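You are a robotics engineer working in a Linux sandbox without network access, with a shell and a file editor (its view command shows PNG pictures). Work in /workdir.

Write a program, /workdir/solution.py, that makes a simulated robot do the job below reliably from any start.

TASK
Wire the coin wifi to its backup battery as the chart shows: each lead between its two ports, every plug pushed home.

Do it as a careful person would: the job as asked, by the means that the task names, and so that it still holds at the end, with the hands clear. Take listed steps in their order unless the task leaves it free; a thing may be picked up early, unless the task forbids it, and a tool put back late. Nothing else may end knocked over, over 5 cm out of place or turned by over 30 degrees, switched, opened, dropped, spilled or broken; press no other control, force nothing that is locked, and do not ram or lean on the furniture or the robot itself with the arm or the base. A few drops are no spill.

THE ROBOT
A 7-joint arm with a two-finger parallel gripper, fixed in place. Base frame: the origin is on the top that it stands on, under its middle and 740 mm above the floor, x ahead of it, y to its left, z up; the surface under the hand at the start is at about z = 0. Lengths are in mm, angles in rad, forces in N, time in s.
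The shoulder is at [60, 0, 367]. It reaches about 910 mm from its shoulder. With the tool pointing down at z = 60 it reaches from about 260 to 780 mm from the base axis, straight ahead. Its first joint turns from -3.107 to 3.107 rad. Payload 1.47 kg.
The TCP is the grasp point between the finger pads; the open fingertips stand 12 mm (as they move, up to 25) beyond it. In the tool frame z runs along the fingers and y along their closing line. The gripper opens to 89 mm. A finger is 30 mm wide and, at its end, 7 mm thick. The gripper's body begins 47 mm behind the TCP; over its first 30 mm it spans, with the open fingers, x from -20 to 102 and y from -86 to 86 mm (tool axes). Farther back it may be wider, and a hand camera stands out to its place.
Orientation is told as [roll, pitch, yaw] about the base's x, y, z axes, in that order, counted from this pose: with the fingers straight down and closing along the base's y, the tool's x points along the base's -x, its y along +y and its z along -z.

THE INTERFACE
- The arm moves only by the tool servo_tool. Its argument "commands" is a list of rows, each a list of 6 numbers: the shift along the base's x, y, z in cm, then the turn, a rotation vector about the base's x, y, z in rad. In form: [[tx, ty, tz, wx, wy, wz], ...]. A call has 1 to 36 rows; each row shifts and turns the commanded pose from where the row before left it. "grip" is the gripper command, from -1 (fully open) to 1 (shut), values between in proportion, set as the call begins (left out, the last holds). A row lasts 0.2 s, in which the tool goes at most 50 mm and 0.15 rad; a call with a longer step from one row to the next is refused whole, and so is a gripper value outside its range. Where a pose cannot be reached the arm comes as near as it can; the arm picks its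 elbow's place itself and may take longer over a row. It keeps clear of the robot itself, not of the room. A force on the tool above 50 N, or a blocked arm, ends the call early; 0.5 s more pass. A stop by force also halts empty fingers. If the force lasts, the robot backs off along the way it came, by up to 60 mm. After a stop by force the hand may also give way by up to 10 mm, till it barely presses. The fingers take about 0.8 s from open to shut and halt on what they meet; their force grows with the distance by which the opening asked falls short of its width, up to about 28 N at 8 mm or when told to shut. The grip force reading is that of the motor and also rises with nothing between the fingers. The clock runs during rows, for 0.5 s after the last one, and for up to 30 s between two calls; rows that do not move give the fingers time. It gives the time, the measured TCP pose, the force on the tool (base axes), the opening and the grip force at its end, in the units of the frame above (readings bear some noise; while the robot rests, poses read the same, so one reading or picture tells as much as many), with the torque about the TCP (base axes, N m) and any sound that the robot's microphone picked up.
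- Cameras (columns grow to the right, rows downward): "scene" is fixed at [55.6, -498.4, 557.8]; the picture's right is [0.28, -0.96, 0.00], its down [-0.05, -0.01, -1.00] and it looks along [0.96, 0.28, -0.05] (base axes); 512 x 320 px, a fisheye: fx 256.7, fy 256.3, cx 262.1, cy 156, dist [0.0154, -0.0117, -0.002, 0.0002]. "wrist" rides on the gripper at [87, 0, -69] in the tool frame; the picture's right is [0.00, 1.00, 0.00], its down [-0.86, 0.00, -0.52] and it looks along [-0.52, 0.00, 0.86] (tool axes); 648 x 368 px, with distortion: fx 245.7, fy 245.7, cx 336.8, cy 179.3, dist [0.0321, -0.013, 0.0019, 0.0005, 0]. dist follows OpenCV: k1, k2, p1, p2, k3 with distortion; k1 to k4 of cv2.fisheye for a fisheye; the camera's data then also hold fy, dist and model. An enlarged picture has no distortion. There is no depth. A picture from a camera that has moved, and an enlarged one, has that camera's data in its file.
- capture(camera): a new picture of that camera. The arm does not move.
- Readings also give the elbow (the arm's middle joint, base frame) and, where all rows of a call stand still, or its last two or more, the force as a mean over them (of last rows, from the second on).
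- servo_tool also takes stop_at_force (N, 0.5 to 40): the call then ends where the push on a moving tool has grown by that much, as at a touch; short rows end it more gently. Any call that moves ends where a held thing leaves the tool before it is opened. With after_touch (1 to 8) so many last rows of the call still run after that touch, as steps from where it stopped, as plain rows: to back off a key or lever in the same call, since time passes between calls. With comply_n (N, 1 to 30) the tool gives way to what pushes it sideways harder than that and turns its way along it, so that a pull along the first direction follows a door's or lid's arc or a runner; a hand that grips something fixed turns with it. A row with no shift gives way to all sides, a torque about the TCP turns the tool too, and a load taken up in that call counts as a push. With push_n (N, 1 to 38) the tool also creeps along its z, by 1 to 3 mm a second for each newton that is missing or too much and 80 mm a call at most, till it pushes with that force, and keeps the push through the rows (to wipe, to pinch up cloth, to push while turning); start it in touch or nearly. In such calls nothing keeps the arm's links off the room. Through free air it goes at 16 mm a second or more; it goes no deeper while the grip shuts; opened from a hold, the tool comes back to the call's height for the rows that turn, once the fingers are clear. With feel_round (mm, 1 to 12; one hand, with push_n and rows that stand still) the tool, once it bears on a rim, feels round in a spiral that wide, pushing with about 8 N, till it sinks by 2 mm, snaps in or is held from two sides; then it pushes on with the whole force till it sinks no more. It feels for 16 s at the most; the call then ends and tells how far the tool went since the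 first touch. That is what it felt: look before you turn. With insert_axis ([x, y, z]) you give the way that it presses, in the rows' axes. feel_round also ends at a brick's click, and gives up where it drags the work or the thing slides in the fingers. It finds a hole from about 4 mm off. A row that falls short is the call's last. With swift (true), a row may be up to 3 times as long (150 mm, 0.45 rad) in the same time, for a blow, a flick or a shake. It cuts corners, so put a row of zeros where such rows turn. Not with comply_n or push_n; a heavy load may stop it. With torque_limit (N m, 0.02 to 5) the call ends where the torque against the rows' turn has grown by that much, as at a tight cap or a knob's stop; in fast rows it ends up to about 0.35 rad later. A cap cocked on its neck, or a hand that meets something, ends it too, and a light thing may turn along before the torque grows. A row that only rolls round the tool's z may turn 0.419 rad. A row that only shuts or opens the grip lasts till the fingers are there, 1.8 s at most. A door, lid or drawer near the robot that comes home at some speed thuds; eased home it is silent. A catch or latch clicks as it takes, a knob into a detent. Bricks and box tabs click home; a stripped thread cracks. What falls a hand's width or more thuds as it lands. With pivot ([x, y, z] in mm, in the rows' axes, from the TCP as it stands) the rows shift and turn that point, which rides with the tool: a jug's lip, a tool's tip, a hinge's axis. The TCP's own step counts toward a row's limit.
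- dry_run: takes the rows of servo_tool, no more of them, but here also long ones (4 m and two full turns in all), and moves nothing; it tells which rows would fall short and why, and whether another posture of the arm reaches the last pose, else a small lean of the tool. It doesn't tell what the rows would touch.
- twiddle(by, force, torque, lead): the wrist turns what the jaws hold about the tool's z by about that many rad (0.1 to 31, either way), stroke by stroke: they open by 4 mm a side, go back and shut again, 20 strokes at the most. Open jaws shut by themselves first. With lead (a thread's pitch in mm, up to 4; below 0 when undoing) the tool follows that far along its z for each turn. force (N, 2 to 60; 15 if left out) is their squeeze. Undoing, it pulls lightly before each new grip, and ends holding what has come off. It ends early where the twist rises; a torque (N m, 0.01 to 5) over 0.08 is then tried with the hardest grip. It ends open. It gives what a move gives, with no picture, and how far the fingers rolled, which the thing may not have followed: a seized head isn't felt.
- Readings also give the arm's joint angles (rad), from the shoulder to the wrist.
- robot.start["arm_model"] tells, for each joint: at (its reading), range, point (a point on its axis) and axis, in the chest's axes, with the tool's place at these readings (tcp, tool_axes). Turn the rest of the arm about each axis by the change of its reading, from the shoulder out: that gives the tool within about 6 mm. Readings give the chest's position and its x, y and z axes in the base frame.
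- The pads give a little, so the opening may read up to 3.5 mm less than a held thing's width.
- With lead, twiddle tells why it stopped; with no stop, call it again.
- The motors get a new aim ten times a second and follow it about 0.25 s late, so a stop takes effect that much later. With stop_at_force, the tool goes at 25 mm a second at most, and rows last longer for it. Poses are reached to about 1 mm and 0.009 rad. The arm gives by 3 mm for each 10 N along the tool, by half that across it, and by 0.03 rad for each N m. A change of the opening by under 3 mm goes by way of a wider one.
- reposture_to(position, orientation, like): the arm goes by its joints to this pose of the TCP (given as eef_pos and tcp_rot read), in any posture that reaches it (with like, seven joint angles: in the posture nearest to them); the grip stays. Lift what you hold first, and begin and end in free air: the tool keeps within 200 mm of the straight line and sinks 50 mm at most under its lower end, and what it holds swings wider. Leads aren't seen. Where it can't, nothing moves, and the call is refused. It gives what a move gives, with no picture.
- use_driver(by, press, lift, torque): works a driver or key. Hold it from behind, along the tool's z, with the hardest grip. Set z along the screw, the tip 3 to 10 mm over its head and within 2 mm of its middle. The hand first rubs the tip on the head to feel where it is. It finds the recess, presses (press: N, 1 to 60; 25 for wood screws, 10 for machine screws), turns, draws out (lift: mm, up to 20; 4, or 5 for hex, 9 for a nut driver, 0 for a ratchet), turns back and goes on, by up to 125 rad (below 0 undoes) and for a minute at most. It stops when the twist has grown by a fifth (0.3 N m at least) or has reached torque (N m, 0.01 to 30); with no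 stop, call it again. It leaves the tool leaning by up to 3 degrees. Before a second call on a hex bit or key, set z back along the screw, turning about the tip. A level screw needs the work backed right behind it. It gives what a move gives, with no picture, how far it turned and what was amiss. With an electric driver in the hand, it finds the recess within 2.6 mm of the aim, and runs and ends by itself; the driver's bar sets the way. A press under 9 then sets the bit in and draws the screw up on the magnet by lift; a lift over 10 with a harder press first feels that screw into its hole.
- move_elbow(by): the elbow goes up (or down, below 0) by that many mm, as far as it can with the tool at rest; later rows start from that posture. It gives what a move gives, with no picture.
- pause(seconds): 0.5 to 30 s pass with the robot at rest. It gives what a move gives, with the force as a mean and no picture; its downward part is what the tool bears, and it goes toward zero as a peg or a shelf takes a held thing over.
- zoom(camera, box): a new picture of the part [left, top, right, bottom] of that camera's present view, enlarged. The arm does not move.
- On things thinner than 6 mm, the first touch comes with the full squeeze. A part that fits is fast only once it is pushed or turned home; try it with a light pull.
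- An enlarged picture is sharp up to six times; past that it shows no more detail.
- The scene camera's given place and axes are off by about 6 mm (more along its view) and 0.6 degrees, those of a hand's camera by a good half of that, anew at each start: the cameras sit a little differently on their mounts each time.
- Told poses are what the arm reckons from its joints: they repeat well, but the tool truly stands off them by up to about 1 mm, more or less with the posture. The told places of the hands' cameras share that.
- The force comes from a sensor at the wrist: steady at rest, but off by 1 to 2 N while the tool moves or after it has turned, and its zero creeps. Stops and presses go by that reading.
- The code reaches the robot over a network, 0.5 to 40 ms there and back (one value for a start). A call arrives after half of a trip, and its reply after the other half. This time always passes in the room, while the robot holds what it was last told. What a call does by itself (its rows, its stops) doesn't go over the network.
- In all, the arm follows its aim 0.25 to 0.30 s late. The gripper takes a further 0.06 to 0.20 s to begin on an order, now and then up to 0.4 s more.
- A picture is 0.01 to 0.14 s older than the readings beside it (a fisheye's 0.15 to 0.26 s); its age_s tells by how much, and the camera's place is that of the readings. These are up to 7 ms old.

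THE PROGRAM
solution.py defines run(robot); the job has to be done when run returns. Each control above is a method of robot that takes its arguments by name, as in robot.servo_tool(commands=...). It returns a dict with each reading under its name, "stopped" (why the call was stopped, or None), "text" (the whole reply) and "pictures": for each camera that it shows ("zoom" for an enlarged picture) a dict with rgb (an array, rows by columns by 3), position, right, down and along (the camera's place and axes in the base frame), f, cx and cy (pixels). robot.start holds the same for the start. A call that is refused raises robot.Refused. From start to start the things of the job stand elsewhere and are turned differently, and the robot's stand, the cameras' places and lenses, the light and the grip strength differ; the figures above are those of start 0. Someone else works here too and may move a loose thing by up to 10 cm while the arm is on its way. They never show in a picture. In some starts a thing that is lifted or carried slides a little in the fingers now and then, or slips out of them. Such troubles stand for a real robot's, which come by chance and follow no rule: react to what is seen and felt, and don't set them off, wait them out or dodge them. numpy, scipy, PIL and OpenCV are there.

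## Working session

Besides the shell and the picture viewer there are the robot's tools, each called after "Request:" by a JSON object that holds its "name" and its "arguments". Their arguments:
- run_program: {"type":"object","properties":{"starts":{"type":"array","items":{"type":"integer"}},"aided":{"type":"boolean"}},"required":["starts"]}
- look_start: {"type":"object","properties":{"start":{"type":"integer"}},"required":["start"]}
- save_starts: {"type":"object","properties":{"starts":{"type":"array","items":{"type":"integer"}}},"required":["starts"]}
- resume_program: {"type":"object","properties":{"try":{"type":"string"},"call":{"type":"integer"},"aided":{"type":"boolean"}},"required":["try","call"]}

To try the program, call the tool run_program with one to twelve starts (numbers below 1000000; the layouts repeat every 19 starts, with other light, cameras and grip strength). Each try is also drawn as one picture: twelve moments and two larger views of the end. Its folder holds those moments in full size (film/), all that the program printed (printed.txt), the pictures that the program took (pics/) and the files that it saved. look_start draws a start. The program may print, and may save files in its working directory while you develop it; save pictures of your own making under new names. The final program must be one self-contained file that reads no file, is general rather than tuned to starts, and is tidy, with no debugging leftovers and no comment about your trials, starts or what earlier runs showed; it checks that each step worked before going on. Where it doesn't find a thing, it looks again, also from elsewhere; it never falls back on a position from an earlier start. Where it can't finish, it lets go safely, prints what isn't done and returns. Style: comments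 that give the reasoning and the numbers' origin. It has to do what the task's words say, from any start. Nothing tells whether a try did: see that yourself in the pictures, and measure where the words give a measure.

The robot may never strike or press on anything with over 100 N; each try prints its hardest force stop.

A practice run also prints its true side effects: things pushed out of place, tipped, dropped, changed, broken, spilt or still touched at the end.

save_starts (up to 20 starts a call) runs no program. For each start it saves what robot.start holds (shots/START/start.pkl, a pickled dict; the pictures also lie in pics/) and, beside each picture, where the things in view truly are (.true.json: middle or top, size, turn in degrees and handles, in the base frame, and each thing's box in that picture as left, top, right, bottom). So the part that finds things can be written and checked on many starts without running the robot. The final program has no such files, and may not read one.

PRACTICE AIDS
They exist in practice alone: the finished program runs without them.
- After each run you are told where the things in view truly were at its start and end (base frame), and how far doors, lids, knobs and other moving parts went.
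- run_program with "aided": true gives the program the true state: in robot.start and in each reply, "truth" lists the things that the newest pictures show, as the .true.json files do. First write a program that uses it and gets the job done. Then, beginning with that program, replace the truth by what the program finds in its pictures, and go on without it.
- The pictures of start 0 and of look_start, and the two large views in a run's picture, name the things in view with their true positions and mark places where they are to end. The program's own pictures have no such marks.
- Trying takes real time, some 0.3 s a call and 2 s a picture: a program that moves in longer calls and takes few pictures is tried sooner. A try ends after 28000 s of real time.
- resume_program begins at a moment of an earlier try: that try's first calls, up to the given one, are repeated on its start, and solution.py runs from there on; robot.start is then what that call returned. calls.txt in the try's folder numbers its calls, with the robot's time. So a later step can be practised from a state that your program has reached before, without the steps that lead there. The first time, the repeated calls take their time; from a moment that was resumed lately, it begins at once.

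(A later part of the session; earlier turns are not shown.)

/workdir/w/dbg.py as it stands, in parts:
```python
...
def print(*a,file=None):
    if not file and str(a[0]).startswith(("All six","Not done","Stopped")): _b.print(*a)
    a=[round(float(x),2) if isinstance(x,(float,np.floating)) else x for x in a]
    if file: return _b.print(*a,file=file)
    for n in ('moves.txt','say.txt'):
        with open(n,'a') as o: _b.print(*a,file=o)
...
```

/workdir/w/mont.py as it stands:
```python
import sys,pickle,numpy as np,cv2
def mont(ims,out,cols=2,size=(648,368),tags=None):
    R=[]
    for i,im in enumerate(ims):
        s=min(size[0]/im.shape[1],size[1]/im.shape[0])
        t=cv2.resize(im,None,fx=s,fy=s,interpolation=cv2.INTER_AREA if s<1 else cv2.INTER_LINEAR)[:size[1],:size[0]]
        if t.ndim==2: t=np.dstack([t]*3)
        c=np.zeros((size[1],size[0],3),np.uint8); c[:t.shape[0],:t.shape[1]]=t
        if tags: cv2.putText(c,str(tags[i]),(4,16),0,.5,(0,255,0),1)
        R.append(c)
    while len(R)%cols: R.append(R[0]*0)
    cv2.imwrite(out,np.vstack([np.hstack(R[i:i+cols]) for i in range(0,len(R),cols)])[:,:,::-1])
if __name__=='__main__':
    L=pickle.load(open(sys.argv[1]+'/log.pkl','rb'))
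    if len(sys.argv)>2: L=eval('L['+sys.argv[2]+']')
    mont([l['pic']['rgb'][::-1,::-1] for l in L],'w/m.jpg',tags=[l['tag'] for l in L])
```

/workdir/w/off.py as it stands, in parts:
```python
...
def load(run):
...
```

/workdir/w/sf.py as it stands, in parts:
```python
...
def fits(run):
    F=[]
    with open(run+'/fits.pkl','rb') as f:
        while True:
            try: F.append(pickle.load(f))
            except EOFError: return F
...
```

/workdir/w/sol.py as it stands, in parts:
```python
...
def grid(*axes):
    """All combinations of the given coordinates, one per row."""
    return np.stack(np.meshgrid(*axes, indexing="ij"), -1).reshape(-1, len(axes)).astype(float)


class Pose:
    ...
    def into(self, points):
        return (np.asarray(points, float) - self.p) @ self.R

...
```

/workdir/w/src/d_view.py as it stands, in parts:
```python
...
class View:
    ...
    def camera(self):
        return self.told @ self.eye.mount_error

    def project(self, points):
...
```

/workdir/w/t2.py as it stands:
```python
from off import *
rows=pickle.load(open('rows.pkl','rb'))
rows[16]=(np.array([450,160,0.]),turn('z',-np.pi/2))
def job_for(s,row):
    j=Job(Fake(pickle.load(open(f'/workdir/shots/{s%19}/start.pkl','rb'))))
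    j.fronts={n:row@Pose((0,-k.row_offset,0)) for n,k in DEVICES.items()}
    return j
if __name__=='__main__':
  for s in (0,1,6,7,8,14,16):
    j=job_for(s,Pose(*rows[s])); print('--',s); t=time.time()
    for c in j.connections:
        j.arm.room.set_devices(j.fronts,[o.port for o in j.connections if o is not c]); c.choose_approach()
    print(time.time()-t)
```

```bash
cd /workdir/w; sed -n 283,335p src/i_job.py; cat src/d_view.py src/e_dev.py src/f_port.py
```

```text
    def follow(self, chain):
        """Carry the plug through these postures, feeling for a snagged lead."""
        arm = self.arm
        for posture in chain:
            before = arm.joints
            arm.slide(arm.kin.pose(posture), stop_at_force=SNAG_FORCE)
            self.check_held()
            if arm.reading["stopped"]:
                arm.slide(arm.kin.pose(before))
                raise Trouble("the lead is snagged")
            # In a straight move the arm picks its own elbow. If that is far from the planned
            # one, the step, now known to be free, is made again by the joints.
            astray = np.abs(posture - arm.joints).max()
            if astray > 0.6:
                arm.take_posture(before)
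            if astray > 0.12:
                arm.take_posture(posture)

    def release(self):
        self.held = None
        self.arm.set_gap(OPEN_GAP)
        self.arm.slide(self.arm.aim @ Pose((0, 0, -35)))

    def put_down(self):
        """Lay the held plug on the table, clear of the fronts, and let go."""
        arm, row = self.arm, self.job.row
        plug = arm.aim @ self.held
        if plug.p[2] > 25:
            arm.slide(arm.aim.shifted(-row.ahead * max(row.into(plug.p)[0] + 70, 0)), stop_at_force=8)
            plug = arm.aim @ self.held
            arm.slide(arm.aim.shifted(UP * (self.kind.half - plug.p[2])), stop_at_force=4)
        self.release()

    # -- plugging in

    def carry(self, chain):
        arm = self.arm
        plug = arm.aim @ self.held
        arm.slide(arm.aim.shifted(6 * UP - 15 * plug.ahead), speed=60)   # sheds a wire that lies on the pin
        self.follow(chain)

    def standing_out(self):
        return -self.port.into(self.arm.pose.out(self.held.p))[0]

    def press(self, force):
        """Push along the port's axis with this force, then ease off (a stop by force does that itself)."""
        arm, ahead = self.arm, self.port.ahead
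        # The arm gives by up to a millimetre for each newton, so the aim lies well beyond.
        if arm.slide(arm.aim.shifted(ahead * (self.standing_out() + force)), speed=6, stop_at_force=force):
            arm.slide(arm.aim.shifted(ahead * ((arm.pose.p - arm.aim.p) @ ahead)))
        print("push", self.port.into(arm.pose.out(self.held.p)), arm.sounds, arm.force @ self.port.R)

# ----------------------------------------------------------------- pictures

GRAIN = 0.04   # added to the brightness, so that the grain in dark parts is not taken for colour


class View:
    """One wrist picture, with the means to look up what it shows at points in space."""

    def __init__(self, eye, picture, tool, gap):
        self.eye, self.tool, self.gap = eye, tool, gap
        self.raw = np.asarray(picture["rgb"])
        axes = np.column_stack([picture["right"], picture["down"], picture["along"]])
        self.told = Pose(picture["position"], Rotation.from_matrix(axes).as_matrix())
        self.focal = np.array([picture["f"], picture.get("fy", picture["f"])])
        self.centre = np.array([picture["cx"], picture["cy"]])
        self.dist = np.array(picture.get("dist", np.zeros(5)), float)
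        self.cache = {}
        self.unhidden = np.ones(self.raw.shape[:2], np.float32)
        # The fingers and their links block part of the view; opening draws their tips back.
        inner, tip = gap / 2 - 1, np.interp(gap, [30, 45, FULL_GAP], [TIP[2], 24, 12.4]) + 3
        finger = np.vstack([grid([-17, 17], [inner, inner + 16], [tip]),
                            grid([-17, 17], [inner - 3, inner + 55], [-50])])
        for side in (1, -1):
            self.hide(tool.out(finger * [1, side, 1]))

    @property
    def camera(self):
        return self.told @ self.eye.mount_error

    def project(self, points):
        local = self.camera.into(points)
        # The lens polynomial folds back far outside the picture; such points are clipped.
        flat = local[..., :2] / np.maximum(local[..., 2:], 1e-3)
        x, y = np.moveaxis(np.clip(flat, [-1.6, -1.0], [1.6, 1.0]), -1, 0)
        k1, k2, p1, p2, k3 = self.dist
        r2 = x * x + y * y
        radial = 1 + r2 * (k1 + r2 * (k2 + r2 * k3))
        bent = np.stack([x * radial + 2 * p1 * x * y + p2 * (r2 + 2 * x * x),
                         y * radial + p1 * (r2 + 2 * y * y) + 2 * p2 * x * y], -1)
        return bent * self.focal + self.centre

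    def on_plane(self, pixels, point, normal):
        """Where the rays through these pixels meet a plane."""
        flat = ((np.asarray(pixels, float) - self.centre) / self.focal).reshape(-1, 1, 2)
        flat = cv2.undistortPoints(flat, np.eye(3), self.dist).reshape(-1, 2)
        camera = self.camera
        rays = np.column_stack([flat, np.ones(len(flat))]) @ camera.R.T
        return camera.p + rays * ((point - camera.p) @ normal / (rays @ normal))[:, None]

    def sample(self, image, points):
        """The image's values at points in space; zero outside the picture."""
        pixels = np.moveaxis(self.project(points)[..., ::-1], -1, 0)
        return ndimage.map_coordinates(image, pixels, order=1, output=np.float32)

    @property
    def rgb(self):
        """White-balanced, 0 to 1, with the grain smoothed."""
        if "rgb" not in self.cache:
            smooth = cv2.GaussianBlur(self.raw.astype(np.float32) / 255, (0, 0), 0.7)
            self.cache["rgb"] = smooth * self.eye.gains.astype(np.float32)
        return self.cache["rgb"]

    def hide(self, corners):
        """Mark what lies behind a convex body as unseen."""
        cv2.fillConvexPoly(self.unhidden, cv2.convexHull(self.project(corners).round().astype(np.int32)), 0)

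    def tint(self, colour):
        """How strongly each pixel leans to a lead's colour: zero or less for grey and wood.

        Hues are near 3 (red), 27 (orange), 47 (yellow) and 218 degrees (blue). The wood's
        is near 32, so the measures for red and yellow are made to vanish there.
        """
        r, g, b = np.moveaxis(self.rgb, -1, 0)
        most = self.rgb.max(-1)
        if colour == "yellow":   # deep shadows on the wood turn yellowish, hence the 0.25
            return 1.5 * (g - b - 1.2 * np.abs(r - g)) / (most + 0.25)
        return (r - g - 1.5 * np.abs(g - b) if colour == "red" else b - r) / (most + GRAIN)

    def mask(self, colour):
        """How surely each pixel has the colour of a lead or a casing, 0 to 1."""
        if colour not in self.cache:
            r, g, b = np.moveaxis(self.rgb, -1, 0)
            most, least = self.rgb.max(-1), self.rgb.min(-1)
            usual = np.median(most)
            if colour in PLUGS:
                sure = ramp(self.tint(colour), 0.14, 0.32)
            elif colour == "orange":
                # Wood stays below 0.2; the coin box stays above 0.35 even where it mirrors a lamp.
                sure = ramp(np.minimum(r - g, 2 * (g - b)) / (most + GRAIN), 0.24, 0.32) * ramp(most / usual, 0.6, 1.2)
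            elif colour == "white":
                sure = ramp(least / (most + GRAIN), 0.7, 0.82) * ramp(least / usual, 0.6, 1.3)
            else:
                sure = ramp(most / usual, 0.85, 0.55)
            self.cache[colour] = sure
        return self.cache[colour]

    def other_leads(self, colour):
        return np.max([self.mask(other) for other in PLUGS if other != colour], axis=0)


def ramp(values, zero, one):
    return np.clip((values - zero) / (one - zero), 0, 1)


class Eye:
    """The wrist camera, with what is learnt about it during the run."""

    def __init__(self, arm):
        self.arm = arm
        self.mount_error = Pose()   # the true camera in the frame of the told one
        self.gains = np.ones(3)
        self.first = View(self, arm.robot.start["pictures"]["wrist"], arm.pose, arm.gap)
        self.mount = arm.pose.inverse() @ self.first.told

    def look(self):
        self.arm.settle()
        picture = self.arm.robot.capture(camera="wrist")["pictures"]["wrist"]
        return View(self, picture, self.arm.pose, self.arm.gap)

    def zoom(self, points):
        """An enlarged picture that holds these points."""
        self.arm.settle()
        # The camera rides on the tool, so the first view tells where they appear.
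        pixels = self.first.project(self.first.tool.out(self.arm.pose.into(points)))
        size = np.array(self.first.raw.shape[1::-1])
        half = size * np.clip((np.ptp(pixels, axis=0) / size).max(), 1 / 6, 0.9) / 2
        middle = np.clip((pixels.min(0) + pixels.max(0)) / 2, half, size - half)
        box = [int(round(v)) for v in np.r_[middle - half, middle + half]]
        picture = self.arm.robot.zoom(camera="wrist", box=box)["pictures"]["zoom"]
        return View(self, picture, self.arm.pose, self.arm.gap)

    def balance(self, views):
        """The brightest things in view, the chart and the router, are white."""
        pixels = np.vstack([view.raw.reshape(-1, 3) for view in views]).astype(float)
        pixels = pixels[pixels.max(1) < 250]
        white = np.median(pixels[pixels.min(1) >= np.percentile(pixels.min(1), 98)], axis=0)
        self.gains = white.mean() / white
        for view in views:
            view.cache.clear()

    def pose_to_see(self, target, heading, dip, distance):
        """The tool pose from which the camera looks at the target, dip below the level."""
        own_dip = np.arcsin(self.mount.R[2, 2])   # with the fingers straight down
        axes = hand_axes(heading, own_dip - dip)
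        place = target - distance * (np.cos(dip) * level(heading) - np.sin(dip) * UP)
        return Pose(place - axes @ self.mount.p, axes)


def share_of_colour(views, colour, points):
    """For each point, the share of the views that see it in which it has this colour."""
    seen = sum(view.sample(view.unhidden, points) for view in views)
    coloured = sum(view.sample(view.mask(colour) * view.unhidden, points) for view in views)
    return coloured / (seen + 0.2)


# ------------------------------------------------------ finding the devices

def match_row(views):
    """Where a black, a white and an orange box in a row explain the views best.

    Points inside a box show its colour from every side, so each box is tested near its
    foot and near its top. Returns a score (0 to 1) and the rough pose of every front.
    """
    cell, reach = 10.0, 36
    xs, ys = np.arange(-600, 1150, cell), np.arange(-1100, 1100, cell)
    solid = {}
    for name, kind in DEVICES.items():
        points = grid(xs, ys, [15, kind.height - 5]).reshape(len(xs), len(ys), 2, 3)
        solid[name] = share_of_colour(views, kind.colour, points) @ np.float32([0.35, 0.65])
    steps = np.arange(-reach, reach + 1) * cell
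    around = grid(steps, steps, [0]).reshape(len(steps), len(steps), 3)
    best_score, row = -1.0, None
    for heading in np.radians(np.arange(0, 360, 3)):
        local = around @ turn("z", heading)
        score = 1.0
        for name, kind in DEVICES.items():
            foot = (ramp(np.abs(local[..., 0] - kind.depth / 2) - kind.depth / 2, 5, -5)
                    * ramp(np.abs(local[..., 1] + kind.row_offset) - kind.width / 2, 5, -5))
            fill = cv2.filter2D(solid[name], -1, foot / foot.sum(), borderType=cv2.BORDER_CONSTANT)
            score = score * np.cbrt(np.maximum(fill, 0))
        i, j = np.unravel_index(score.argmax(), score.shape)
        if score[i, j] > best_score:
            best_score, row = score[i, j], Pose((xs[i], ys[j], 0), turn("z", heading))
    return best_score, {name: row @ Pose((0, -kind.row_offset, 0)) for name, kind in DEVICES.items()}


def find_row(arm, eye):
    """Look round from above the chart's height till the row of devices is made out."""
    views = [eye.first]
    arm.rise(430)
    base = arm.kin.shoulder * [1, 1, 0]
    outward = azimuth(arm.pose.p - base)
    # Drawn in toward the robot, the hand is farther from the walls than where it began.
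    place = base + 330 * level(outward) + 450 * UP
    for count, aside in enumerate(np.radians([45, -45, 100, -100, 160, 15, -15]), 1):
        if arm.go([Pose(place, hand_axes(outward + aside, 0.05))]):
            views.append(eye.look())
        if count >= 2:
            eye.balance(views)
            score, fronts = match_row(views)
            if score > 0.5:
                return fronts
    raise Trouble("the three devices were not found")


# ------------------------------------------------- ports, camera calibration

FACE_CELL = 0.4   # mm a pixel in straightened pictures of a device's front
MIDLINE = np.array([15.0, 0.0, 20.0])   # between the fingertips, on the camera's side (tool frame)


def port_pose(fronts, device, label):
    """The frame that a plug has when it is home in this port."""
    return fronts[device] @ Pose((0, -DEVICES[device].ports[label], PORT_HEIGHT))


def face_points(half_width, half_height):
    """A raster on a port frame's y-z plane."""
    ys, zs = (np.arange(-round(half / FACE_CELL), round(half / FACE_CELL) + 1) * FACE_CELL
              for half in (half_width, half_height))
    return grid([0], ys, zs).reshape(len(ys), len(zs), 3)


def port_likeness(view, port, device, label, search, size=RING_RADIUS + 2):
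    """Correlation with a drawn port, for shifts of up to `search` along the front.

    It uses the blue channel, in which the ring stands out from black and orange alike.
    """
    _, y, z = np.moveaxis(face_points(size, size), -1, 0)
    radius = np.hypot(y, z)
    rim = np.maximum(np.abs(y) - 6.4, np.abs(z) - 4.6) if label in FLAT_PORTS else radius - 3.1
    casing = 1.5 if DEVICES[device].colour == "white" else 0.0
    drawn = (ramp(rim, -0.5, 0.5) + (casing - 1) * ramp(radius - RING_RADIUS, -0.5, 0.5)).astype(np.float32)
    margin = round(search / FACE_CELL) * FACE_CELL + round(size / FACE_CELL) * FACE_CELL
    face = view.sample(view.rgb[..., 2], port.out(face_points(margin, margin)))
    return cv2.matchTemplate(face, drawn, cv2.TM_CCOEFF_NORMED)


def peak(likeness):
    """The best correlation and its shift in the port's frame, to a fraction of a cell."""
    inner = likeness[1:-1, 1:-1]
    i, j = np.array(np.unravel_index(inner.argmax(), inner.shape)) + 1
    fine = [np.clip((a - c) / min(2 * (a - 2 * b + c), -1e-9), -1, 1)
            for a, b, c in (likeness[i - 1:i + 2, j], likeness[i, j - 1:j + 2])]
    cells = np.array([i, j]) + fine - (np.array(likeness.shape) - 1) / 2
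    return likeness[i, j], np.r_[0, cells * FACE_CELL]


def sight_ports(view, fronts, device, search):
    """Sightings (view, device, label, pixel) of a device's ports; all of them or none."""
    ports = {label: port_pose(fronts, device, label) for label in DEVICES[device].ports}
    if unit(fronts[device].p - view.camera.p) @ fronts[device].ahead < 0.45:
        return []   # too grazing
    # The ports are sought together, so that neither a letter nor a neighbour passes for one.
    together = sum(ndimage.maximum_filter(port_likeness(view, port, device, label, search), round(8 / FACE_CELL))
                   for label, port in ports.items())
    common = Pose(peak(together)[1])
    sightings = []
    for label, port in ports.items():
        score, shift = peak(port_likeness(view, port @ common, device, label, 9))
        place = (port @ common).out([shift])
        if score < 0.7 or view.sample(view.unhidden, place)[0] < 1:
            return []
        sightings.append((view, device, label, view.project(place)[0]))
    return sightings


def sight_midline(view):
    """The picture column of the point midway between the fingertips, or None.

    It is taken from the dark fingers' outer edges against the table.
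    """
    ys = np.arange(-30, 30, 0.1)
    strip = view.tool.out(grid(MIDLINE[:1], ys, MIDLINE[2] + np.arange(-2, 2.1, 0.25)))
    brightness = view.sample(view.rgb.max(-1), strip).reshape(len(ys), -1).mean(1)
    slope = ndimage.gaussian_filter1d(brightness, 3, order=1) / brightness.max()
    outer, edges = view.gap / 2 + FINGER_THICKNESS, []
    for side in (1, -1):
        outward = side * slope * (np.abs(ys - side * outer) < 5)
        edges.append(ys[outward.argmax()])
    if abs((edges[0] - edges[1]) / 2 - outer) > 1.5:
        return None
    return view.project(view.tool.out(MIDLINE + [0, np.mean(edges), 0]))[0]


def adjust(eye, fronts, sightings, midline=None):
    """Fit the fronts and the camera's mount to the sightings; returns the misses in mm.

    midline, a view with its column between the fingers, pins the mount sideways, which
    the ports alone leave uncertain by a millimetre or two.
    """
    rough = dict(fronts)

    def miss(view, place, pixel):
        return (view.project(place) - pixel) / view.focal * view.camera.into(place)[2]

    def port_misses(x):
        eye.mount_error = Pose.from_vector(x)
        for name, (dx, dy, spin) in zip(DEVICES, x[6:].reshape(-1, 3)):
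            fronts[name] = rough[name] @ Pose((dx, dy, 0), turn("z", spin))
        return np.array([miss(view, port_pose(fronts, device, label).p, pixel)
                         for view, device, label, pixel in sightings])

    # The mount is told to about 3 mm and 0.35 degrees; the arm's own errors blur each
    # sighting by about half a millimetre. A front that was not sighted stays where it is.
    spread = np.r_[[3.0] * 3, [0.006] * 3, [40, 40, 0.1] * len(DEVICES)]

    def residuals(x):
        rows = [port_misses(x).ravel() / 0.5, x / spread]
        if midline:
            view, column = midline
            rows.append(miss(view, view.tool.out(MIDLINE), column)[:1] / 0.1)
        return np.concatenate(rows)

    fit = least_squares(residuals, np.zeros(len(spread)), x_scale=spread, loss="soft_l1", f_scale=2.0)
    return np.linalg.norm(port_misses(fit.x), axis=1)


def find_ports(arm, eye, fronts):
    """Refine the fronts from close views; from unlike sides these also give the mount."""
    views, sightings = [], []
    for farther in (0, 50, 100):
        # device, degrees aside, degrees of dip, distance
        for device, aside, dip, distance in (("router", 0, 50, 330), ("battery", -30, 35, 210),
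                                             ("router", 0, 30, 200), ("coin box", 30, 35, 210)):
            arm.room.set_devices(fronts)
            front = fronts[device]
            if not arm.go([eye.pose_to_see(front.out(PORT_HEIGHT * UP), front.heading + np.radians(angle),
                                           np.radians(dip), distance + farther)
                           for angle in sorted((-30, -15, 0, 15, 30), key=lambda a: abs(a - aside))]):
                continue
            views += [eye.look(), eye.zoom(front.out(grid([0], [-100, 100], [20, 80])))]
            sightings = [s for view in views for name in DEVICES for s in sight_ports(view, fronts, name, 40)]
            if sightings:
                sightings = [s for s, m in zip(sightings, adjust(eye, fronts, sightings)) if m < 1.5]
        places = [{tuple(s[0].tool.p) for s in sightings if s[1] == name} for name in DEVICES]
        if min(map(len, places)) >= 2:
            break
    else:
        raise Trouble("the ports were not made out")
    router = fronts["router"]
    for aside in (0, -120, 120):
        if arm.go([eye.pose_to_see(router.out((-220, aside - 100, 0)), router.heading + np.radians(angle),
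                                   np.radians(65), 300) for angle in (30, 0, 60, -30, -60)]):
            view = eye.zoom(arm.pose.out(MIDLINE + grid([0], [-34, 34], [0])))
            column = sight_midline(view)
            if column is not None:
                adjust(eye, fronts, sightings, (view, column))
                break
    arm.room.set_devices(fronts)
```

```bash
cd /workdir/w; cat src/g_plug.py src/h_map.py; cat dbg.py; cat show.py; cat odd.sh; cat ed.py
```

```text
# ------------------------------------------------------------ measuring plugs

EDGE_RADIUS = 2.0   # of the plug's body


def plug_solids(kind):
    """Corner points of the body (less its rounded edges) and of the boot."""
    core = kind.half - EDGE_RADIUS
    body = grid([EDGE_RADIUS - kind.length, -EDGE_RADIUS], [-core, core], [-core, core])
    ring = turn("x", np.linspace(0, 2 * np.pi, 12, endpoint=False)) @ UP
    boot = np.vstack([ring * kind.boot - [kind.length, 0, 0],
                      ring * BOOT_END - [kind.length + BOOT_LENGTH, 0, 0]])
    return body, boot


def hull_distance(pixels, corners):
    """Distance of pixels from the convex hull of the corners, below zero inside it."""
    corners = corners[cv2.convexHull(corners.astype(np.float32), returnPoints=False)[:, 0]]
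    ex, ey = (np.roll(corners, -1, 0) - corners).T
    dx, dy = pixels[:, :1] - corners[:, 0], pixels[:, 1:] - corners[:, 1]
    part = np.clip((dx * ex + dy * ey) / (ex * ex + ey * ey + 1e-9), 0, 1)
    distance = np.sqrt(((dx - part * ex) ** 2 + (dy - part * ey) ** 2).min(1))
    return np.where((ex * dy - ey * dx >= 0).all(1), -distance, distance)


class Patch:
    """The pixels of a view round the place where a plug is expected."""

    def __init__(self, view, colour, pose, margin):
        self.view, self.solids = view, plug_solids(PLUGS[colour])
        corners = pose.out(np.vstack(self.solids))
        self.mm = max(view.camera.into(corners)[:, 2].mean(), 30) / view.focal[0]
        outline = view.project(corners)
        stride = max(1, int(max(0.3, margin / 12) / self.mm))
        low = np.maximum(outline.min(0) - margin / self.mm, 0).astype(int)
        high = np.minimum(outline.max(0) + margin / self.mm, view.raw.shape[1::-1]).astype(int)
        self.pixels = grid(np.arange(low[0], high[0], stride), np.arange(low[1], high[1], stride))
        index = tuple(self.pixels.T[::-1].astype(int))
        self.own = view.mask(colour)[index]
        foreign = cv2.dilate(view.other_leads(colour), np.ones((5, 5)))[index] > 0.5
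        self.usable = ~foreign & (view.unhidden[index] > 0)
        # The wire bends any way, so a cone behind the boot is left out of the comparison.
        rim = self.solids[1][12:]
        cone = view.project(pose.out(np.vstack([rim, rim * [1, 3, 3] - [20, 0, 0]])))
        self.usable &= hull_distance(self.pixels, cone) > 0

    def distance(self, pose):
        """Each pixel's distance in mm from the outline that the plug has in this pose."""
        body, boot = (hull_distance(self.pixels, self.view.project(pose.out(solid))) * self.mm
                      for solid in self.solids)
        return np.minimum(body - EDGE_RADIUS, boot)

    def misfit(self, pose, blur):
        drawn = 0.5 - 0.5 * np.tanh(self.distance(pose) / max(blur, self.mm))
        return (drawn - self.own) * self.usable * np.sqrt(2000 / max(len(self.pixels), 1))

    def agreement(self, pose):
        """1 if the plug's colour fills its outline and ends there, less otherwise."""
        distance, slack = self.distance(pose), 0.6 + self.mm
        inside = (distance < -slack) & self.usable
        halo = (distance > slack) & (distance < slack + 2) & self.usable
        if inside.sum() < 8 or halo.sum() < 8:
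            return 0.0
        return self.own[inside].mean() - self.own[halo].mean()


def fit_plug(views, colour, guess, spread, blurs):
    """Move the plug's model till its outline matches the colour in all views.

    spread tells how far the guess may be off along and about the plug's axes; the fit
    runs once for each of the blurs (mm). Returns the pose and the worst agreement.
    """
    spread, x = np.array(spread, float), np.zeros(6)
    for blur in blurs:
        patches = [Patch(view, colour, guess @ Pose.from_vector(x * spread), 2.5 + 3 * blur) for view in views]

        def misfit(x):
            pose = guess @ Pose.from_vector(x * spread)
            return np.concatenate([patch.misfit(pose, blur) for patch in patches] + [x * (0.5 + blur)])

        x = least_squares(misfit, x, max_nfev=15, ftol=1e-4).x
    pose = guess @ Pose.from_vector(x * spread)
    return pose, min(patch.agreement(pose) for patch in patches)


def held_edge(view, colour, pose, top):
    """How far above its place in this pose the plug's outline ends, at its top front or
    its bottom rear edge (measured along the plug's z); None if no edge shows.

    The pads mirror the plug's colour and glare bleaches its top, so fit_plug is of no use
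    between the fingers. Here a faint tint is enough, but it has to span their gap.
    """
    kind, outward = PLUGS[colour], 1 if top else -1
    x = -EDGE_RADIUS if top else EDGE_RADIUS - kind.length
    ray = unit(pose.into(view.camera.p) - (x, 0, outward * kind.half))
    edge = outward * (kind.half - EDGE_RADIUS + EDGE_RADIUS / abs(ray[0]))   # where the ray grazes
    ys, zs = np.linspace(1 - kind.half, kind.half - 1, 48), outward * np.arange(-12, 12, 0.1)
    tint = view.tint(colour)
    # The glossy top mirrors what stands ahead: red turns brown and blue purple there.
    # Both mixes vanish for grey, and the second one for the orange coin box too.
    if top and colour == "red":
        tint = view.rgb @ np.float32([1, -1, 0]) / (view.rgb.max(-1) + 0.15)
    elif top and colour == "blue":
        tint = np.maximum(tint, view.rgb @ np.float32([0.45, -1, 0.55]) / (view.rgb.max(-1) + GRAIN))
    tint = view.sample(tint, pose.out(grid([x], ys, edge + zs))).reshape(len(ys), -1)
    # Below the plug, its wire covers the middle, and another wire may hide one corner.
    profiles = [np.median(tint, axis=0)] if top else np.percentile(np.split(tint, 2), 22, axis=1)
    found = []
    for profile in profiles:
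        # At the outline the tint falls by 0.25 or more within a millimetre, and stays low.
        fall = -10 * ndimage.gaussian_filter1d(np.clip(profile, 0, 0.4), 3, order=1)
        fall[:-10] *= ramp(profile[10:], 0.28, 0.13)
        best = fall[10:-10].argmax() + 10
        if fall[best] > 0.1:
            near = best + np.arange(-5, 4)
            found.append(zs[near[ndimage.gaussian_filter1d(profile, 2, order=1)[near].argmin()]])
    return min(found, key=abs, default=None)


def fit_held_plug(view, colour, guess, spread):
    """Correct a held plug's pose from its two edges; None if they do not show.

    Between the pads it can only slide (x, z) and pitch. The edges give two equations for
    these three, so the least change, in units of spread, is taken.
    """
    kind, spread, pose = PLUGS[colour], np.array(spread), guess
    corners = np.array([[0, 0, kind.half], [-kind.length, 0, -kind.half]])
    for _ in range(3):
        offsets = [held_edge(view, colour, pose, top) for top in (True, False)]
        if None in offsets:
            return None
        rays = corners - pose.into(view.camera.p)
        slope = -rays[:, 2] / rays[:, 0]
        effect = np.column_stack([slope, np.ones(2), slope * corners[:, 2] - corners[:, 0] + MIDDLE[0]])
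        dx, dz, pitch = spread * np.linalg.lstsq(effect * spread, offsets, rcond=None)[0]
        pose = pose @ Pose(MIDDLE + (dx, 0, dz), turn("y", pitch)) @ Pose(-MIDDLE)
    return pose


# ------------------------------------------------------------- finding leads

MAP_CELL = 2.0


@dataclass
class Lead:
    """What a look over the table showed of one lead."""
    wire: np.ndarray   # points on the table that have its colour
    plugs: list        # rough poses of its loose plugs, the surest first


def map_leads(views, row):
    """Find the leads on the table before and beside the row (the router's front frame)."""
    xs, ys = np.arange(-480, 110, MAP_CELL), np.arange(-640, 640, MAP_CELL)
    points = row.out(grid(xs, ys, [6])).reshape(len(xs), len(ys), 3)
    leads = {}
    for colour, kind in PLUGS.items():
        share = share_of_colour(views, colour, points)
        # Specks are dropped; a wire's piece between two crossings is still larger.
        pieces, _ = ndimage.label(share > 0.35, np.ones((3, 3)))
        wire = (pieces > 0) & (np.bincount(pieces.ravel())[pieces] >= 12)
        found = [identify_plug(views, colour, Pose(points[i, j] * [1, 1, 0] + kind.half * UP, row.R @ turn("z", heading)))
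                 for i, j, heading in thick_places(share)]
        plugs = []
        for score, pose in sorted(found, key=lambda entry: -entry[0]):
            if score > 0.55 and all(np.linalg.norm(pose.out(MIDDLE) - other.out(MIDDLE)) > 15 for other in plugs):
                plugs.append(pose)
        leads[colour] = Lead(points[wire], plugs)
    return leads


def identify_plug(views, colour, middle):
    """Fit a plug to a thick place and tell its ends apart; returns a score and its pose."""
    seeing = [view for view in views if view.sample(view.unhidden, middle.out(grid([-25, 25], [0], [0]))).all()]
    if not seeing:
        return 0.0, middle
    for blur in (2.5, 1.2):
        # The boot and the wire have the plug's colour; the pin has not.
        ahead, behind = (share_of_colour(seeing, colour, middle.out(
            grid(side * np.arange(19, 36, 2), np.arange(-8, 9, 2), [0]))).mean() for side in (1, -1))
        guess = middle @ Pose(R=turn("z", np.pi * (ahead > behind))) @ Pose(-MIDDLE)
        pose, agreement = fit_plug(seeing, colour, guess, (8, 8, 2, 0.05, 0.05, 0.3), (blur,))
        middle = pose @ Pose(MIDDLE)
    return agreement - min(ahead, behind), pose


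def thick_places(share):
    """Cells and headings (modulo half a turn) where a plug's body fits into a colour map."""
    steps = np.arange(-8, 9) * MAP_CELL
    around = grid(steps, steps, [0]).reshape(len(steps), len(steps), 3)
    headings, fills = np.radians(np.arange(0, 180, 10)), []
    for heading in headings:
        along, across, _ = np.moveaxis(np.abs(around @ turn("z", heading)), -1, 0)
        body = ramp(along, 15, 13) * ramp(across, 8, 6)
        fills.append(cv2.filter2D(share, -1, body / body.sum(), borderType=cv2.BORDER_CONSTANT))
    best, which, places = np.max(fills, axis=0), np.argmax(fills, axis=0), []
    while best.max() > 0.55 and len(places) < 5:   # a bare wire fills less than half
        i, j = np.unravel_index(best.argmax(), best.shape)
        places.append((i, j, headings[which[i, j]]))
        cv2.circle(best, (int(j), int(i)), round(30 / MAP_CELL), 0, -1)
    return places


def trace_wire(wire, start):
    """The wire's course in steps of 5 mm, from its point nearest to start to its far end."""
    _, kept = np.unique(np.round(wire[:, :2] / 4), axis=0, return_index=True)
    points = wire[kept]
    spans = cdist(points, points)
    # Hops bridge what other things hide; their extra cost keeps the way on the wire.
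    costs = np.where(spans < 100, spans + np.maximum(spans - 7, 0) ** 2 / 8, 0)
    first = np.linalg.norm(points[:, :2] - start[:2], axis=1).argmin()
    far, came_from = dijkstra(costs, indices=first, return_predecessors=True)
    way = [np.where(np.isfinite(far), far, 0).argmax()]
    while came_from[way[-1]] >= 0:
        way.append(came_from[way[-1]])
    near = cdist(points[way[::-1]], wire) < 8   # the mean of these is the wire's middle
    course = near @ wire / near.sum(1, keepdims=True)
    run = np.r_[0, np.linalg.norm(np.diff(course, axis=0), axis=1).cumsum()]
    return np.column_stack([np.interp(np.arange(0, run[-1] + 1, 5), run, column) for column in course.T])



# ---- development hooks (not part of the final program)
import pickle as _pk, sys as _sys, time as _time
_LOG=[]
_vi=View.__init__
def _init(s,eye,picture,tool,gap):
    _vi(s,eye,picture,tool,gap)
    f=_sys._getframe(2); tag=f.f_code.co_name+'<'+f.f_back.f_code.co_name
    s.index=len(_LOG); _LOG.append(0)
    e=dict(tag=f'{s.index} {tag}',pic=picture,tool=(tool.p,tool.R),gap=gap,truth=eye.arm.reading.get('truth'),t=eye.arm.reading['t'],
        err=(eye.mount_error.p,eye.mount_error.R),gains=eye.gains,boxes=[(b.p,b.R,h) for b,h in eye.arm.room.boxes],q=eye.arm.joints)
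    with open('views.pkl','ab') as o: _pk.dump(e,o)
    with open('moves.txt','a') as o: print('VIEW',e['tag'],file=o)
View.__init__=_init
def _brief(r):
    return ' '.join(f'{k[:6]}={v}'.replace(', ',',')[:90] for k,v in r.items() if v is not None and k not in('pictures','text','truth','chest axes','chest position','arm_model','elbow') and not k.startswith(('joints','stopped i')))
def _wrap(name):
    f=getattr(Arm,name)
    def g(s,*a,**k):
        try: return f(s,*a,**k)
        finally:
            fr=_sys._getframe(1)
            with open('moves.txt','a') as o: print(name,fr.f_code.co_name+'<'+fr.f_back.f_code.co_name,(k if 'insert_axis' not in k else 'feel') if name=='servo' else a[0],_brief(s.reading),file=o)
    setattr(Arm,name,g)
_wrap('servo'); _wrap('take_posture')
np.set_printoptions(suppress=True,precision=2,linewidth=170)
import builtins as _b
def print(*a,file=None):
    if not file and str(a[0]).startswith(("All six","Not done","Stopped")): _b.print(*a)
    a=[round(float(x),2) if isinstance(x,(float,np.floating)) else x for x in a]
    if file: return _b.print(*a,file=file)
    for n in ('moves.txt','say.txt'):
        with open(n,'a') as o: _b.print(*a,file=o)
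_fp=fit_plug
def fit_plug(views,colour,guess,*a,**k):
    r=_fp(views,colour,guess,*a,**k)
    with open('fits.pkl','ab') as o: _pk.dump(dict(by=_sys._getframe(1).f_code.co_name,views=[v.index for v in views],colour=colour,guess=(guess.p,guess.R),pose=(r[0].p,r[0].R),agreement=r[1]),o)
    return r
from off import *
run=sys.argv[1]; arm,eye,V,fronts=load('/workdir/runs/'+run)
if len(sys.argv)>2: V=eval('V['+sys.argv[2]+']') if ':' in sys.argv[2] else [V[int(i)] for i in sys.argv[2].split(',')]
cols=int(sys.argv[3]) if len(sys.argv)>3 else 3
w=min(648,1400//cols)
mont([v.raw[::-1,::-1] for v in V],'/workdir/w/m.jpg',cols,(w,w*368//648),[v.tag for v in V])
#!/bin/bash
# odd.sh run : only the unusual events
cd /workdir/runs
for d in $(ls -dv $1*); do echo "--- $d"; grep -E "^(move by|Trying|felt|Stopped|Not|approach|.* lead to .*:|port 0.[0-6])" $d/say.txt | grep -v "approach.*\[25.  0.\]" | sed -E 's/np.float64//g; s/Grip.lean=.(-?[0-9].[0-9]{1,2})[0-9]*., roll=.(-?[0-9].[0-9]{1,2})[0-9]*., flip=(.)[a-z]*./\1,\2,\3/; s/(-?[0-9]{2,3})\.[0-9]*/\1/g; s/([0-9]\.[0-9])[0-9]([] ])/\1\2/g; s/  */ /g; s/ lead to//g; s/\[ /[/g' | uniq -c | sed 's/^ *1 //; s/^  *//' | cut -c1-170 | head -${2:-30}; done
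def sub(f,a,b,n=1):
    p='/workdir/w/src/'+f if not f.startswith('/') else f
    import glob; p=glob.glob(p+'*')[0]
    s=open(p).read(); assert s.count(a)>=1,(f,a); assert n!=1 or s.count(a)==1,('many',f,a); open(p,'w').write(s.replace(a,b))
def between(f,a,b,new):
    import glob; p=glob.glob('/workdir/w/src/'+f+'*')[0]
    s=open(p).read(); i=s.index(a); j=s.index(b,i+1) if b else len(s); open(p,'w').write(s[:i]+new+s[j:])
```

```bash
cd /workdir/w; grep -n -E "VIEW (7[6-9]|8[0-9]|13[01]) |^top|^==|^hemmed|^move by|lead to" ../runs/014_start2003/moves.txt | sed -n 1,200p | cut -c1-150 | tail -70; python3 show.py 014_start2003 76,77,78,83,87,131 2
```

```text
546:top 0.0 [-8.25 -4.57 -2.56]
547:blue lead to battery 5 V: the plug is not where it was seen
562:VIEW 84 look_over_table<work_on
565:VIEW 85 look_over_table<work_on
568:VIEW 86 look_over_table<work_on
569:== blue lead to battery 5 V 2
575:VIEW 87 zoom_on<look_at_plug
576:top 0.0 [-7.69 -4.23 -2.51]
577:blue lead to battery 5 V: the plug is not where it was seen
586:VIEW 88 look_over_table<work_on
589:VIEW 89 look_over_table<work_on
596:== blue lead to coin box POWER 2
600:top 1.0 [0.65 1.62 0.13]
601:hemmed True chain False [-138.14  430.39    6.63] 98.4
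602:move by wire 144 Grip(lean=np.float64(0.6981317007977318), roll=np.float64(0.0), flip=False) [-138.14  430.39    6.63] [-138.1   380.39    6.5 ]
632:== blue lead to coin box POWER 1
636:top 1.0 [ 1.43 -0.36  0.34]
637:hemmed False chain True [-292.46 -188.19    6.84] -111.74
654:blue lead to coin box POWER: a move was refused: it found no way there; nothing moved
673:== blue lead to coin box POWER 2
677:top 1.0 [2.08 1.72 0.05]
678:hemmed True chain False [-123.85  400.6     6.55] 100.95
679:move by wire 86 Grip(lean=np.float64(0.3490658503988659), roll=np.float64(0.0), flip=True) [-123.85  400.6     6.55] [-123.81  350.6     6.5 ]
706:== blue lead to coin box POWER 2
710:top 1.0 [0.43 2.14 0.09]
711:hemmed True chain True [-86.4  393.19   6.59] 95.61
759:== yellow lead to router LAN 2
763:top 1.0 [-1.6   0.93  1.14]
764:hemmed False chain True [-97.98   4.85   8.64] 25.87
804:== yellow lead to coin box DATA 1
808:top 1.0 [-1.46 -0.95  0.44]
809:hemmed False chain True [ -95.05 -287.04    7.94] -34.75
856:VIEW 130 look_over_table<work_on
857:== blue lead to battery 5 V 1
864:VIEW 131 zoom_on<look_at_plug
865:top 0.0 [-7.53 -5.01 -2.82]
866:blue lead to battery 5 V: the plug is not where it was seen
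884:== blue lead to battery 5 V 1
888:top 1.0 [-0.25  0.05  0.3 ]
889:hemmed True chain True [-239.29 -201.21    6.8 ] -59.61
890:move by wire 58 Grip(lean=np.float64(0.0), roll=np.float64(0.0), flip=False) [-239.29 -201.21    6.8 ] [-239.33 -151.21    6.5 ]
920:== blue lead to battery 5 V 1
924:top 1.0 [-0.17 -0.21  0.28]
925:hemmed True chain True [-241.11 -151.67    6.78] -60.29
926:move by wire 56 Grip(lean=np.float64(0.0), roll=np.float64(0.0), flip=False) [-241.11 -151.67    6.78] [-216.15 -108.35    6.5 ]
956:== blue lead to battery 5 V 1
960:top 1.0 [ 0.01 -0.35  0.31]
961:hemmed True chain True [-219.3  -108.87    6.81] -59.82
980:blue lead to battery 5 V: the plug slipped out of the fingers
989:== blue lead to battery 5 V 1
993:top 0.8 [-1.56  0.43  1.67]
994:hemmed True chain True [-155.67   -0.67    8.17] -6.94
995:move by wire 24 Grip(lean=np.float64(0.0), roll=np.float64(0.0), flip=False) [-155.67   -0.67    8.17] [-198.95  -25.7     6.5 ]
1016:== blue lead to battery 5 V 1
1020:top 0.79 [-1.23 -0.17  2.25]
1021:hemmed True chain True [-155.48   -2.9     8.75] -7.78
1022:move by wire 24 Grip(lean=np.float64(0.0), roll=np.float64(0.0), flip=False) [-155.48   -2.9     8.75] [-198.76  -27.93    6.5 ]
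1043:== blue lead to battery 5 V 1
1047:top 0.78 [-0.52 -0.18  1.57]
1048:hemmed True chain True [-154.03   -9.09    8.07] -11.05
1049:move by wire 24 Grip(lean=np.float64(0.0), roll=np.float64(0.0), flip=False) [-154.03   -9.09    8.07] [-197.31  -34.12    6.5 ]
1070:== blue lead to battery 5 V 1
1074:top 0.77 [-0.95  0.04  1.56]
1075:hemmed True chain True [-153.58  -13.18    8.06] -14.04
1117:in port blue lead to coin box POWER 1.0 [0.38 0.1  0.  ]
1121:in port yellow lead to coin box DATA 1.0 [0.42 0.07 0.  ]
1125:in port yellow lead to router LAN 1.0 [ 0.37  0.45 -0.01]
1129:in port red lead to router POWER 1.0 [0.36 0.64 0.03]
1133:in port red lead to battery 12 V 1.0 [-0.17  1.18  0.01]
1137:in port blue lead to battery 5 V 1.0 [0.11 1.3  0.09]
```

View /workdir/w/m.jpg

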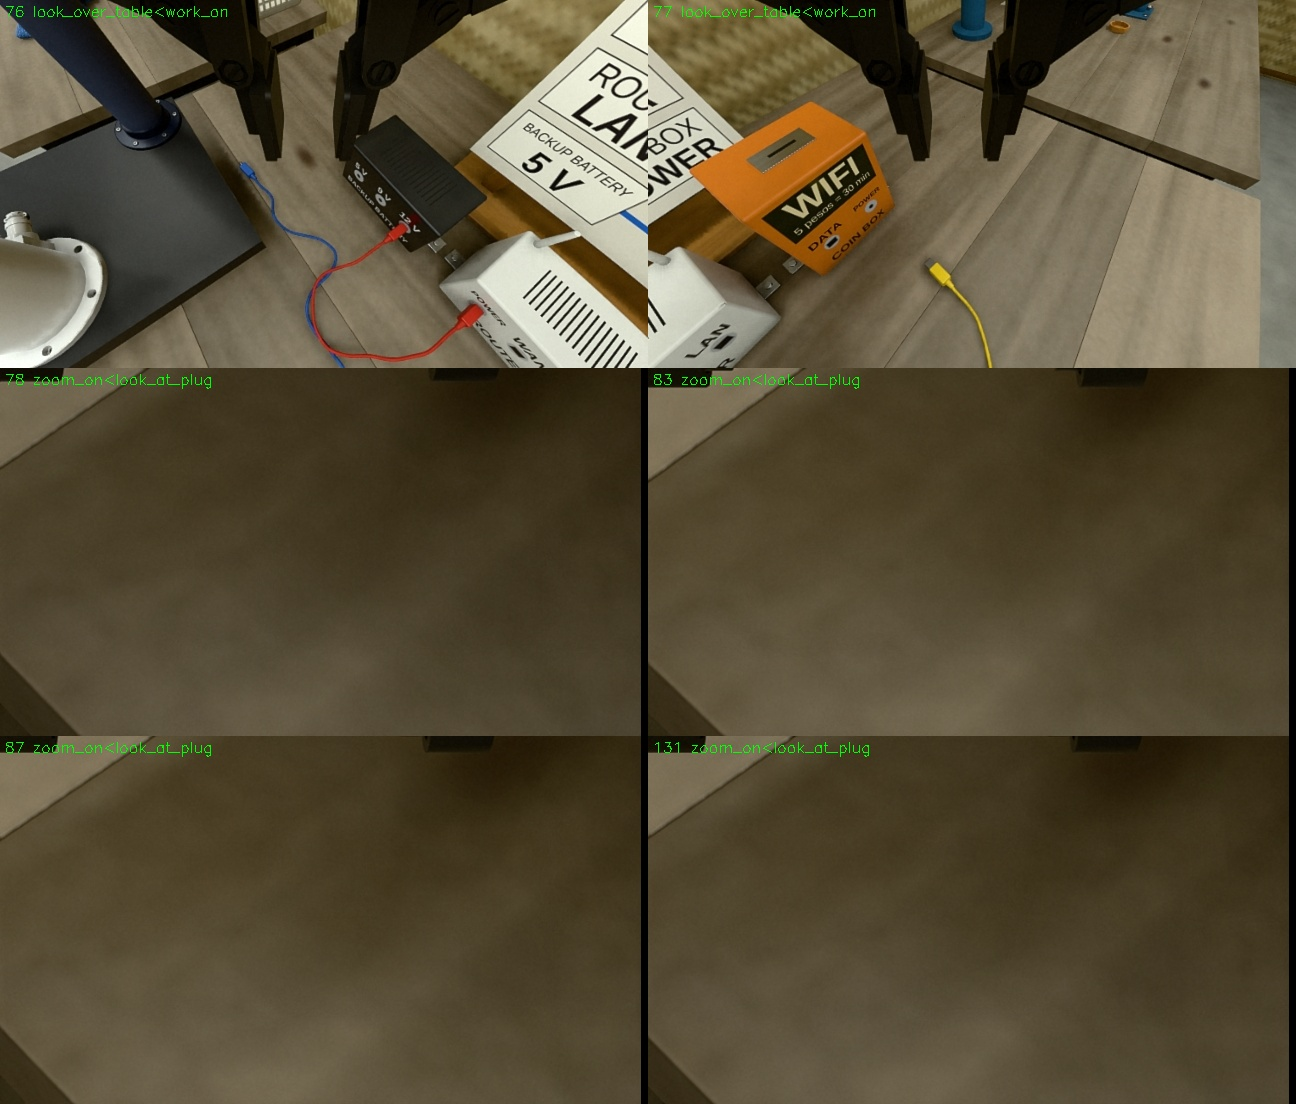

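```bash
cd /workdir/w; cat off.py state.py sf.py; python3 - <<'E'
import pickle,numpy as np
np.set_printoptions(suppress=True,precision=1)
f=open('/workdir/runs/014_start2003/fits.pkl','rb')
while True:
    try: e=pickle.load(f)
    except EOFError: break
    if e['by']=='identify_plug' and e['colour']=='blue' and (74<=e['views'][0]<=87 or 126<=e['views'][0]<=131): print(e['views'],e['pose'][0],round(float(e['agreement']),2))
E
```

```text
import sys,pickle,time,glob,json; sys.path.insert(0,'/workdir/w')
from sol import *
from mont import mont
np.set_printoptions(suppress=True,precision=2,linewidth=170)
class Fake:
    def __init__(s,start): s.start=start
def setup(s):
    arm=Arm(Fake(pickle.load(open(f'/workdir/shots/{s%19}/start.pkl','rb')))); return arm,Eye(arm)
def draw_pts(im,v,P,col=(0,255,0),r=1):
    for p in v.project(P).reshape(-1,2): cv2.circle(im,tuple(int(x) for x in (p*16).round()),r*16,col,-1,cv2.LINE_AA,4)
def draw_dev(v,fronts):
    im=(v.raw*(0.6+0.4*v.unhidden[...,None])).astype(np.uint8)
    for n,k in DEVICES.items():
        C=grid([0,k.depth],[-k.width/2,k.width/2],[0,k.height]); P=v.project(fronts[n].out(C)).round().astype(int)
        for i in range(8):
            for b in (1,2,4):
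                if not i&b: cv2.line(im,tuple(map(int,P[i])),tuple(map(int,P[i|b])),(0,255,0),1)
    return im
def load(run):
    if not str(run).startswith('/'): run=glob.glob(f'/workdir/runs/{int(run):03d}_*')[0]
    s=int(run.split('start')[-1].split('_')[0]); arm,eye=setup(s); V=[]
    with open(run+'/views.pkl','rb') as f:
        while True:
            try: e=pickle.load(f)
            except EOFError: break
            v=View(eye,e['pic'],Pose(*e['tool']),e['gap']); v.tag=e['tag']; v.e=e; V.append(v)
    e=V[-1].e; eye.first=V[0]; eye.mount=V[0].tool.inverse()@V[0].told
    eye.mount_error=Pose(*e['err']); eye.gains=e['gains']
    fronts={n:Pose(p,R)@Pose([-h[0],0,-h[2]]) for n,(p,R,h) in zip(DEVICES,e['boxes'][arm.room.fixed:])}
    if fronts: arm.room.set_devices(fronts)
    return arm,eye,V,fronts
def cal(s):
    arm,eye,V,fronts=load(f'/workdir/runs/007_start{s}'); V=[v for v in V if 'run<<' in v.tag]
    for search in (40,8):
        S=[x for v in V for d in DEVICES for x in sight_ports(v,fronts,d,search)]; m=adjust(eye,fronts,S)
    arm.room.set_devices(fronts)
    return arm,eye,V,fronts
def rect(v,P): return np.dstack([v.sample(v.raw[...,c].astype(np.float32),P) for c in range(3)]).astype(np.uint8)
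def draw_plug(v,colour,pose,im=None,col=(0,255,0)):
    im=v.raw.copy() if im is None else im
    k=PLUGS[colour]; body,boot=plug_solids(k); body=np.vstack([body+EDGE_RADIUS*unit(d) for d in grid([-1,0,1],[-1,0,1],[-1,0,1]) if d.any()])
    for s in (body,boot):
        cv2.polylines(im,[cv2.convexHull((v.project(pose.out(s))*16).astype(np.int32))],True,col,1,cv2.LINE_AA,4)
    return im
from t2 import *
import re
def nums(s): return [float(x) for x in re.findall(r'-?\d+\.\d*(?:e[-+]\d+)?',s)]
def states(run):
    """yields (job, connection, leads, plug, block text, views) for every attempt of a run"""
    d='/workdir/runs/'+run; arm,eye,V,fr=load(d)
    j=job_for(int(run.split('start')[1].split('_')[0]),fr['router']); j.fronts=fr
    import builtins,sol; sol.print=lambda *a:None
    for c in j.connections:
        j.arm.room.set_devices(fr,[o.port for o in j.connections if o is not c]); c.choose_approach()
    del sol.print
    B=re.split(r'\n== ',open(d+'/moves.txt').read())
    for before,b in zip(B,B[1:]):
        idx=[int(i) for i in re.findall(r'VIEW (\d+) look_over_table',before)]
        c=next(c for c in j.connections if b.startswith(str(c))); j.update_room()
        h=re.search(r'hemmed .*',b); plug=None
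        if h: x,y,z,a=nums(h[0]); plug=j.row@Pose((x,y,z),turn('z',np.radians(a)))
        def leads():
            for i in idx: j.hide_devices(V[i])
            return map_leads([V[i] for i in idx],j.row)
        yield j,c,leads,plug,b,[V[i] for i in idx]
        if 'snap' in b: c.home=True
if __name__=='__main__':
    for j,c,leads,plug,b,vs in states('013_start1908'):
        if 'neither' in b:
            L=leads(); print(plug.p,np.degrees(plug.heading)); mont([v.raw[::-1,::-1] for v in vs],'m.jpg',2,(648,368),[v.tag for v in vs])
            for p in islice(c.better_places(plug,L,by_wire=True),3): print(p.p)
            course=trace_wire(L['blue'].wire,plug.out((-38,0,0))); print(len(course))
            for k in range(4,min(70,len(course)-3),6):
                spot = Pose(course[k] * [1, 1, 0] + WIRE_RADIUS * UP, turn("z", azimuth(course[k - 2] - course[k + 2])))
                print(k,course[k],round(cdist([spot.p],c.other_wires(L)).min()),[int(j.arm.reaches(g.at(spot,2,0))) for g in other_grips((0,))])
            break
"""sf.py run 'expr on f' [cols] [max]: overlays of logged fits"""
from off import *
def fits(run):
    F=[]
    with open(run+'/fits.pkl','rb') as f:
        while True:
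            try: F.append(pickle.load(f))
            except EOFError: return F
if __name__=='__main__':
    ims=[];tags=[]
    for run in sorted(glob.glob('/workdir/runs/'+sys.argv[1])):
        F=[f for f in fits(run) if eval(sys.argv[2],dict(f))]
        if not F: continue
        arm,eye,V,fronts=load(run)
        for f in F:
            for i in f['views']:
                v=V[i]; im=draw_plug(v,f['colour'],Pose(*f['guess']),None,(255,255,255))
                ims.append(draw_plug(v,f['colour'],Pose(*f['pose']),im)[::-1,::-1]); tags.append(f"{run.split('start')[-1]} v{i} {f['by']} {f['agreement']:.2f}")
    cols=int(sys.argv[3]) if len(sys.argv)>3 else 3; n=int(sys.argv[4]) if len(sys.argv)>4 else 12; w=min(648,1400//cols)
    print(len(ims)); mont(ims[:n],'/workdir/w/m.jpg',cols,(w,w*368//648),tags[:n])
[74] [-29.3 255.4   6.5] 1.0
[74] [-29.  255.3   7.1] 1.0
[74, 76] [-29.7 255.1   6.6] 0.97
[74, 76] [-29.1 255.    7.6] 0.99
[76] [-197.3  198.     7. ] 0.77
[76] [-196.9  198.6    8.2] 0.81
[76] [-163.2  158.6    6.9] 0.37
[76] [-164.9  160.9    8.4] 0.38
[76] [-229.9  119.2    7. ] 0.05
[76] [-223.4  118.4    8.7] 0.05
[76] [-217.   165.9    6.9] 0.24
[76] [-215.   165.5    8.3] 0.14
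[79] [-28.7 256.    6.5] 0.99
[79] [-28.6 255.8   7.2] 0.99
[79, 81] [-28.9 255.4   6.7] 0.97
[79, 81] [-28.7 255.4   7.7] 0.97
[81] [-211.   149.4    7.1] 0.09
[81] [-219.5  123.7   10. ] 0.03
[81] [-171.2  156.6    6.9] 0.23
[81] [-166.6  159.9    8.4] 0.31
[81] [-197.1  199.     6.8] 0.77
[81] [-196.4  199.5    7.7] 0.78
[81] [-219.6  166.8    6.9] 0.37
[81] [-216.4  164.9    8.1] 0.22
[85] [-230.2  119.7    7. ] 0.03
[85] [-224.3  118.1    8.7] 0.05
[85] [-170.   157.2    7. ] 0.17
[85] [-166.9  160.5    8.5] 0.3
[85] [-196.8  198.4    6.8] 0.78
[85] [-196.4  198.9    7.8] 0.82
[85] [-29.4 254.2   6.7] 0.98
[85] [-29.8 254.    7.1] 1.0
[85] [-217.2  167.3    6.7] 0.36
[85] [-214.6  165.     8.1] 0.18
[129] [-194.1  196.8    7.1] 0.73
[129] [-195.   198.3    8.3] 0.8
[129] [-161.7  159.5    7. ] 0.32
[129] [-164.1  161.6    8.5] 0.34
[129] [-228.9  117.8    7. ] 0.07
[129] [-226.2  117.4    8.8] 0.04
[129] [-212.9  160.2    6.9] 0.17
[129] [-210.   163.2    8.5] 0.19
[129] [-209.9  117.     6.9] 0.26
[129] [-207.9  116.     8.6] 0.26
```

```bash
cd /workdir/w; cat > t17.py <<'E'
from off import *
ims=[];tags=[]
for run in sorted(glob.glob('/workdir/runs/01[234]_*')):
    try: arm,eye,V,fr=load(run)
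    except Exception as e: continue
    best=None
    for v in V:
        if 'zoom' in v.tag or v.focal[0]>300: continue
        P=np.array([[-102,182,150.]]); 
        if v.camera.into(P)[0,2]<50: continue
        p=v.project(P)[0]
        if 10<p[0]<638 and 10<p[1]<358:
            d=np.linalg.norm(p-(324,184))
            if best is None or d<best[0]: best=(d,v)
    if best:
        v=best[1]; im=v.raw.copy()
        for h in range(100,450,50):
            C=grid([-140,-65],[145,220],[h,h+50])
            if v.camera.into(C)[:,2].min()>0: cv2.polylines(im,[cv2.convexHull(v.project(C).round().astype(np.int32))],True,(0,255,0),1)
        ims.append(im[::-1,::-1]); tags.append(run.split('start')[-1]+' '+v.tag)
print(len(ims)); mont(ims[:12],'m.jpg',3,(466,264),tags[:12])
E
python3 t17.py
```

```text
13
```

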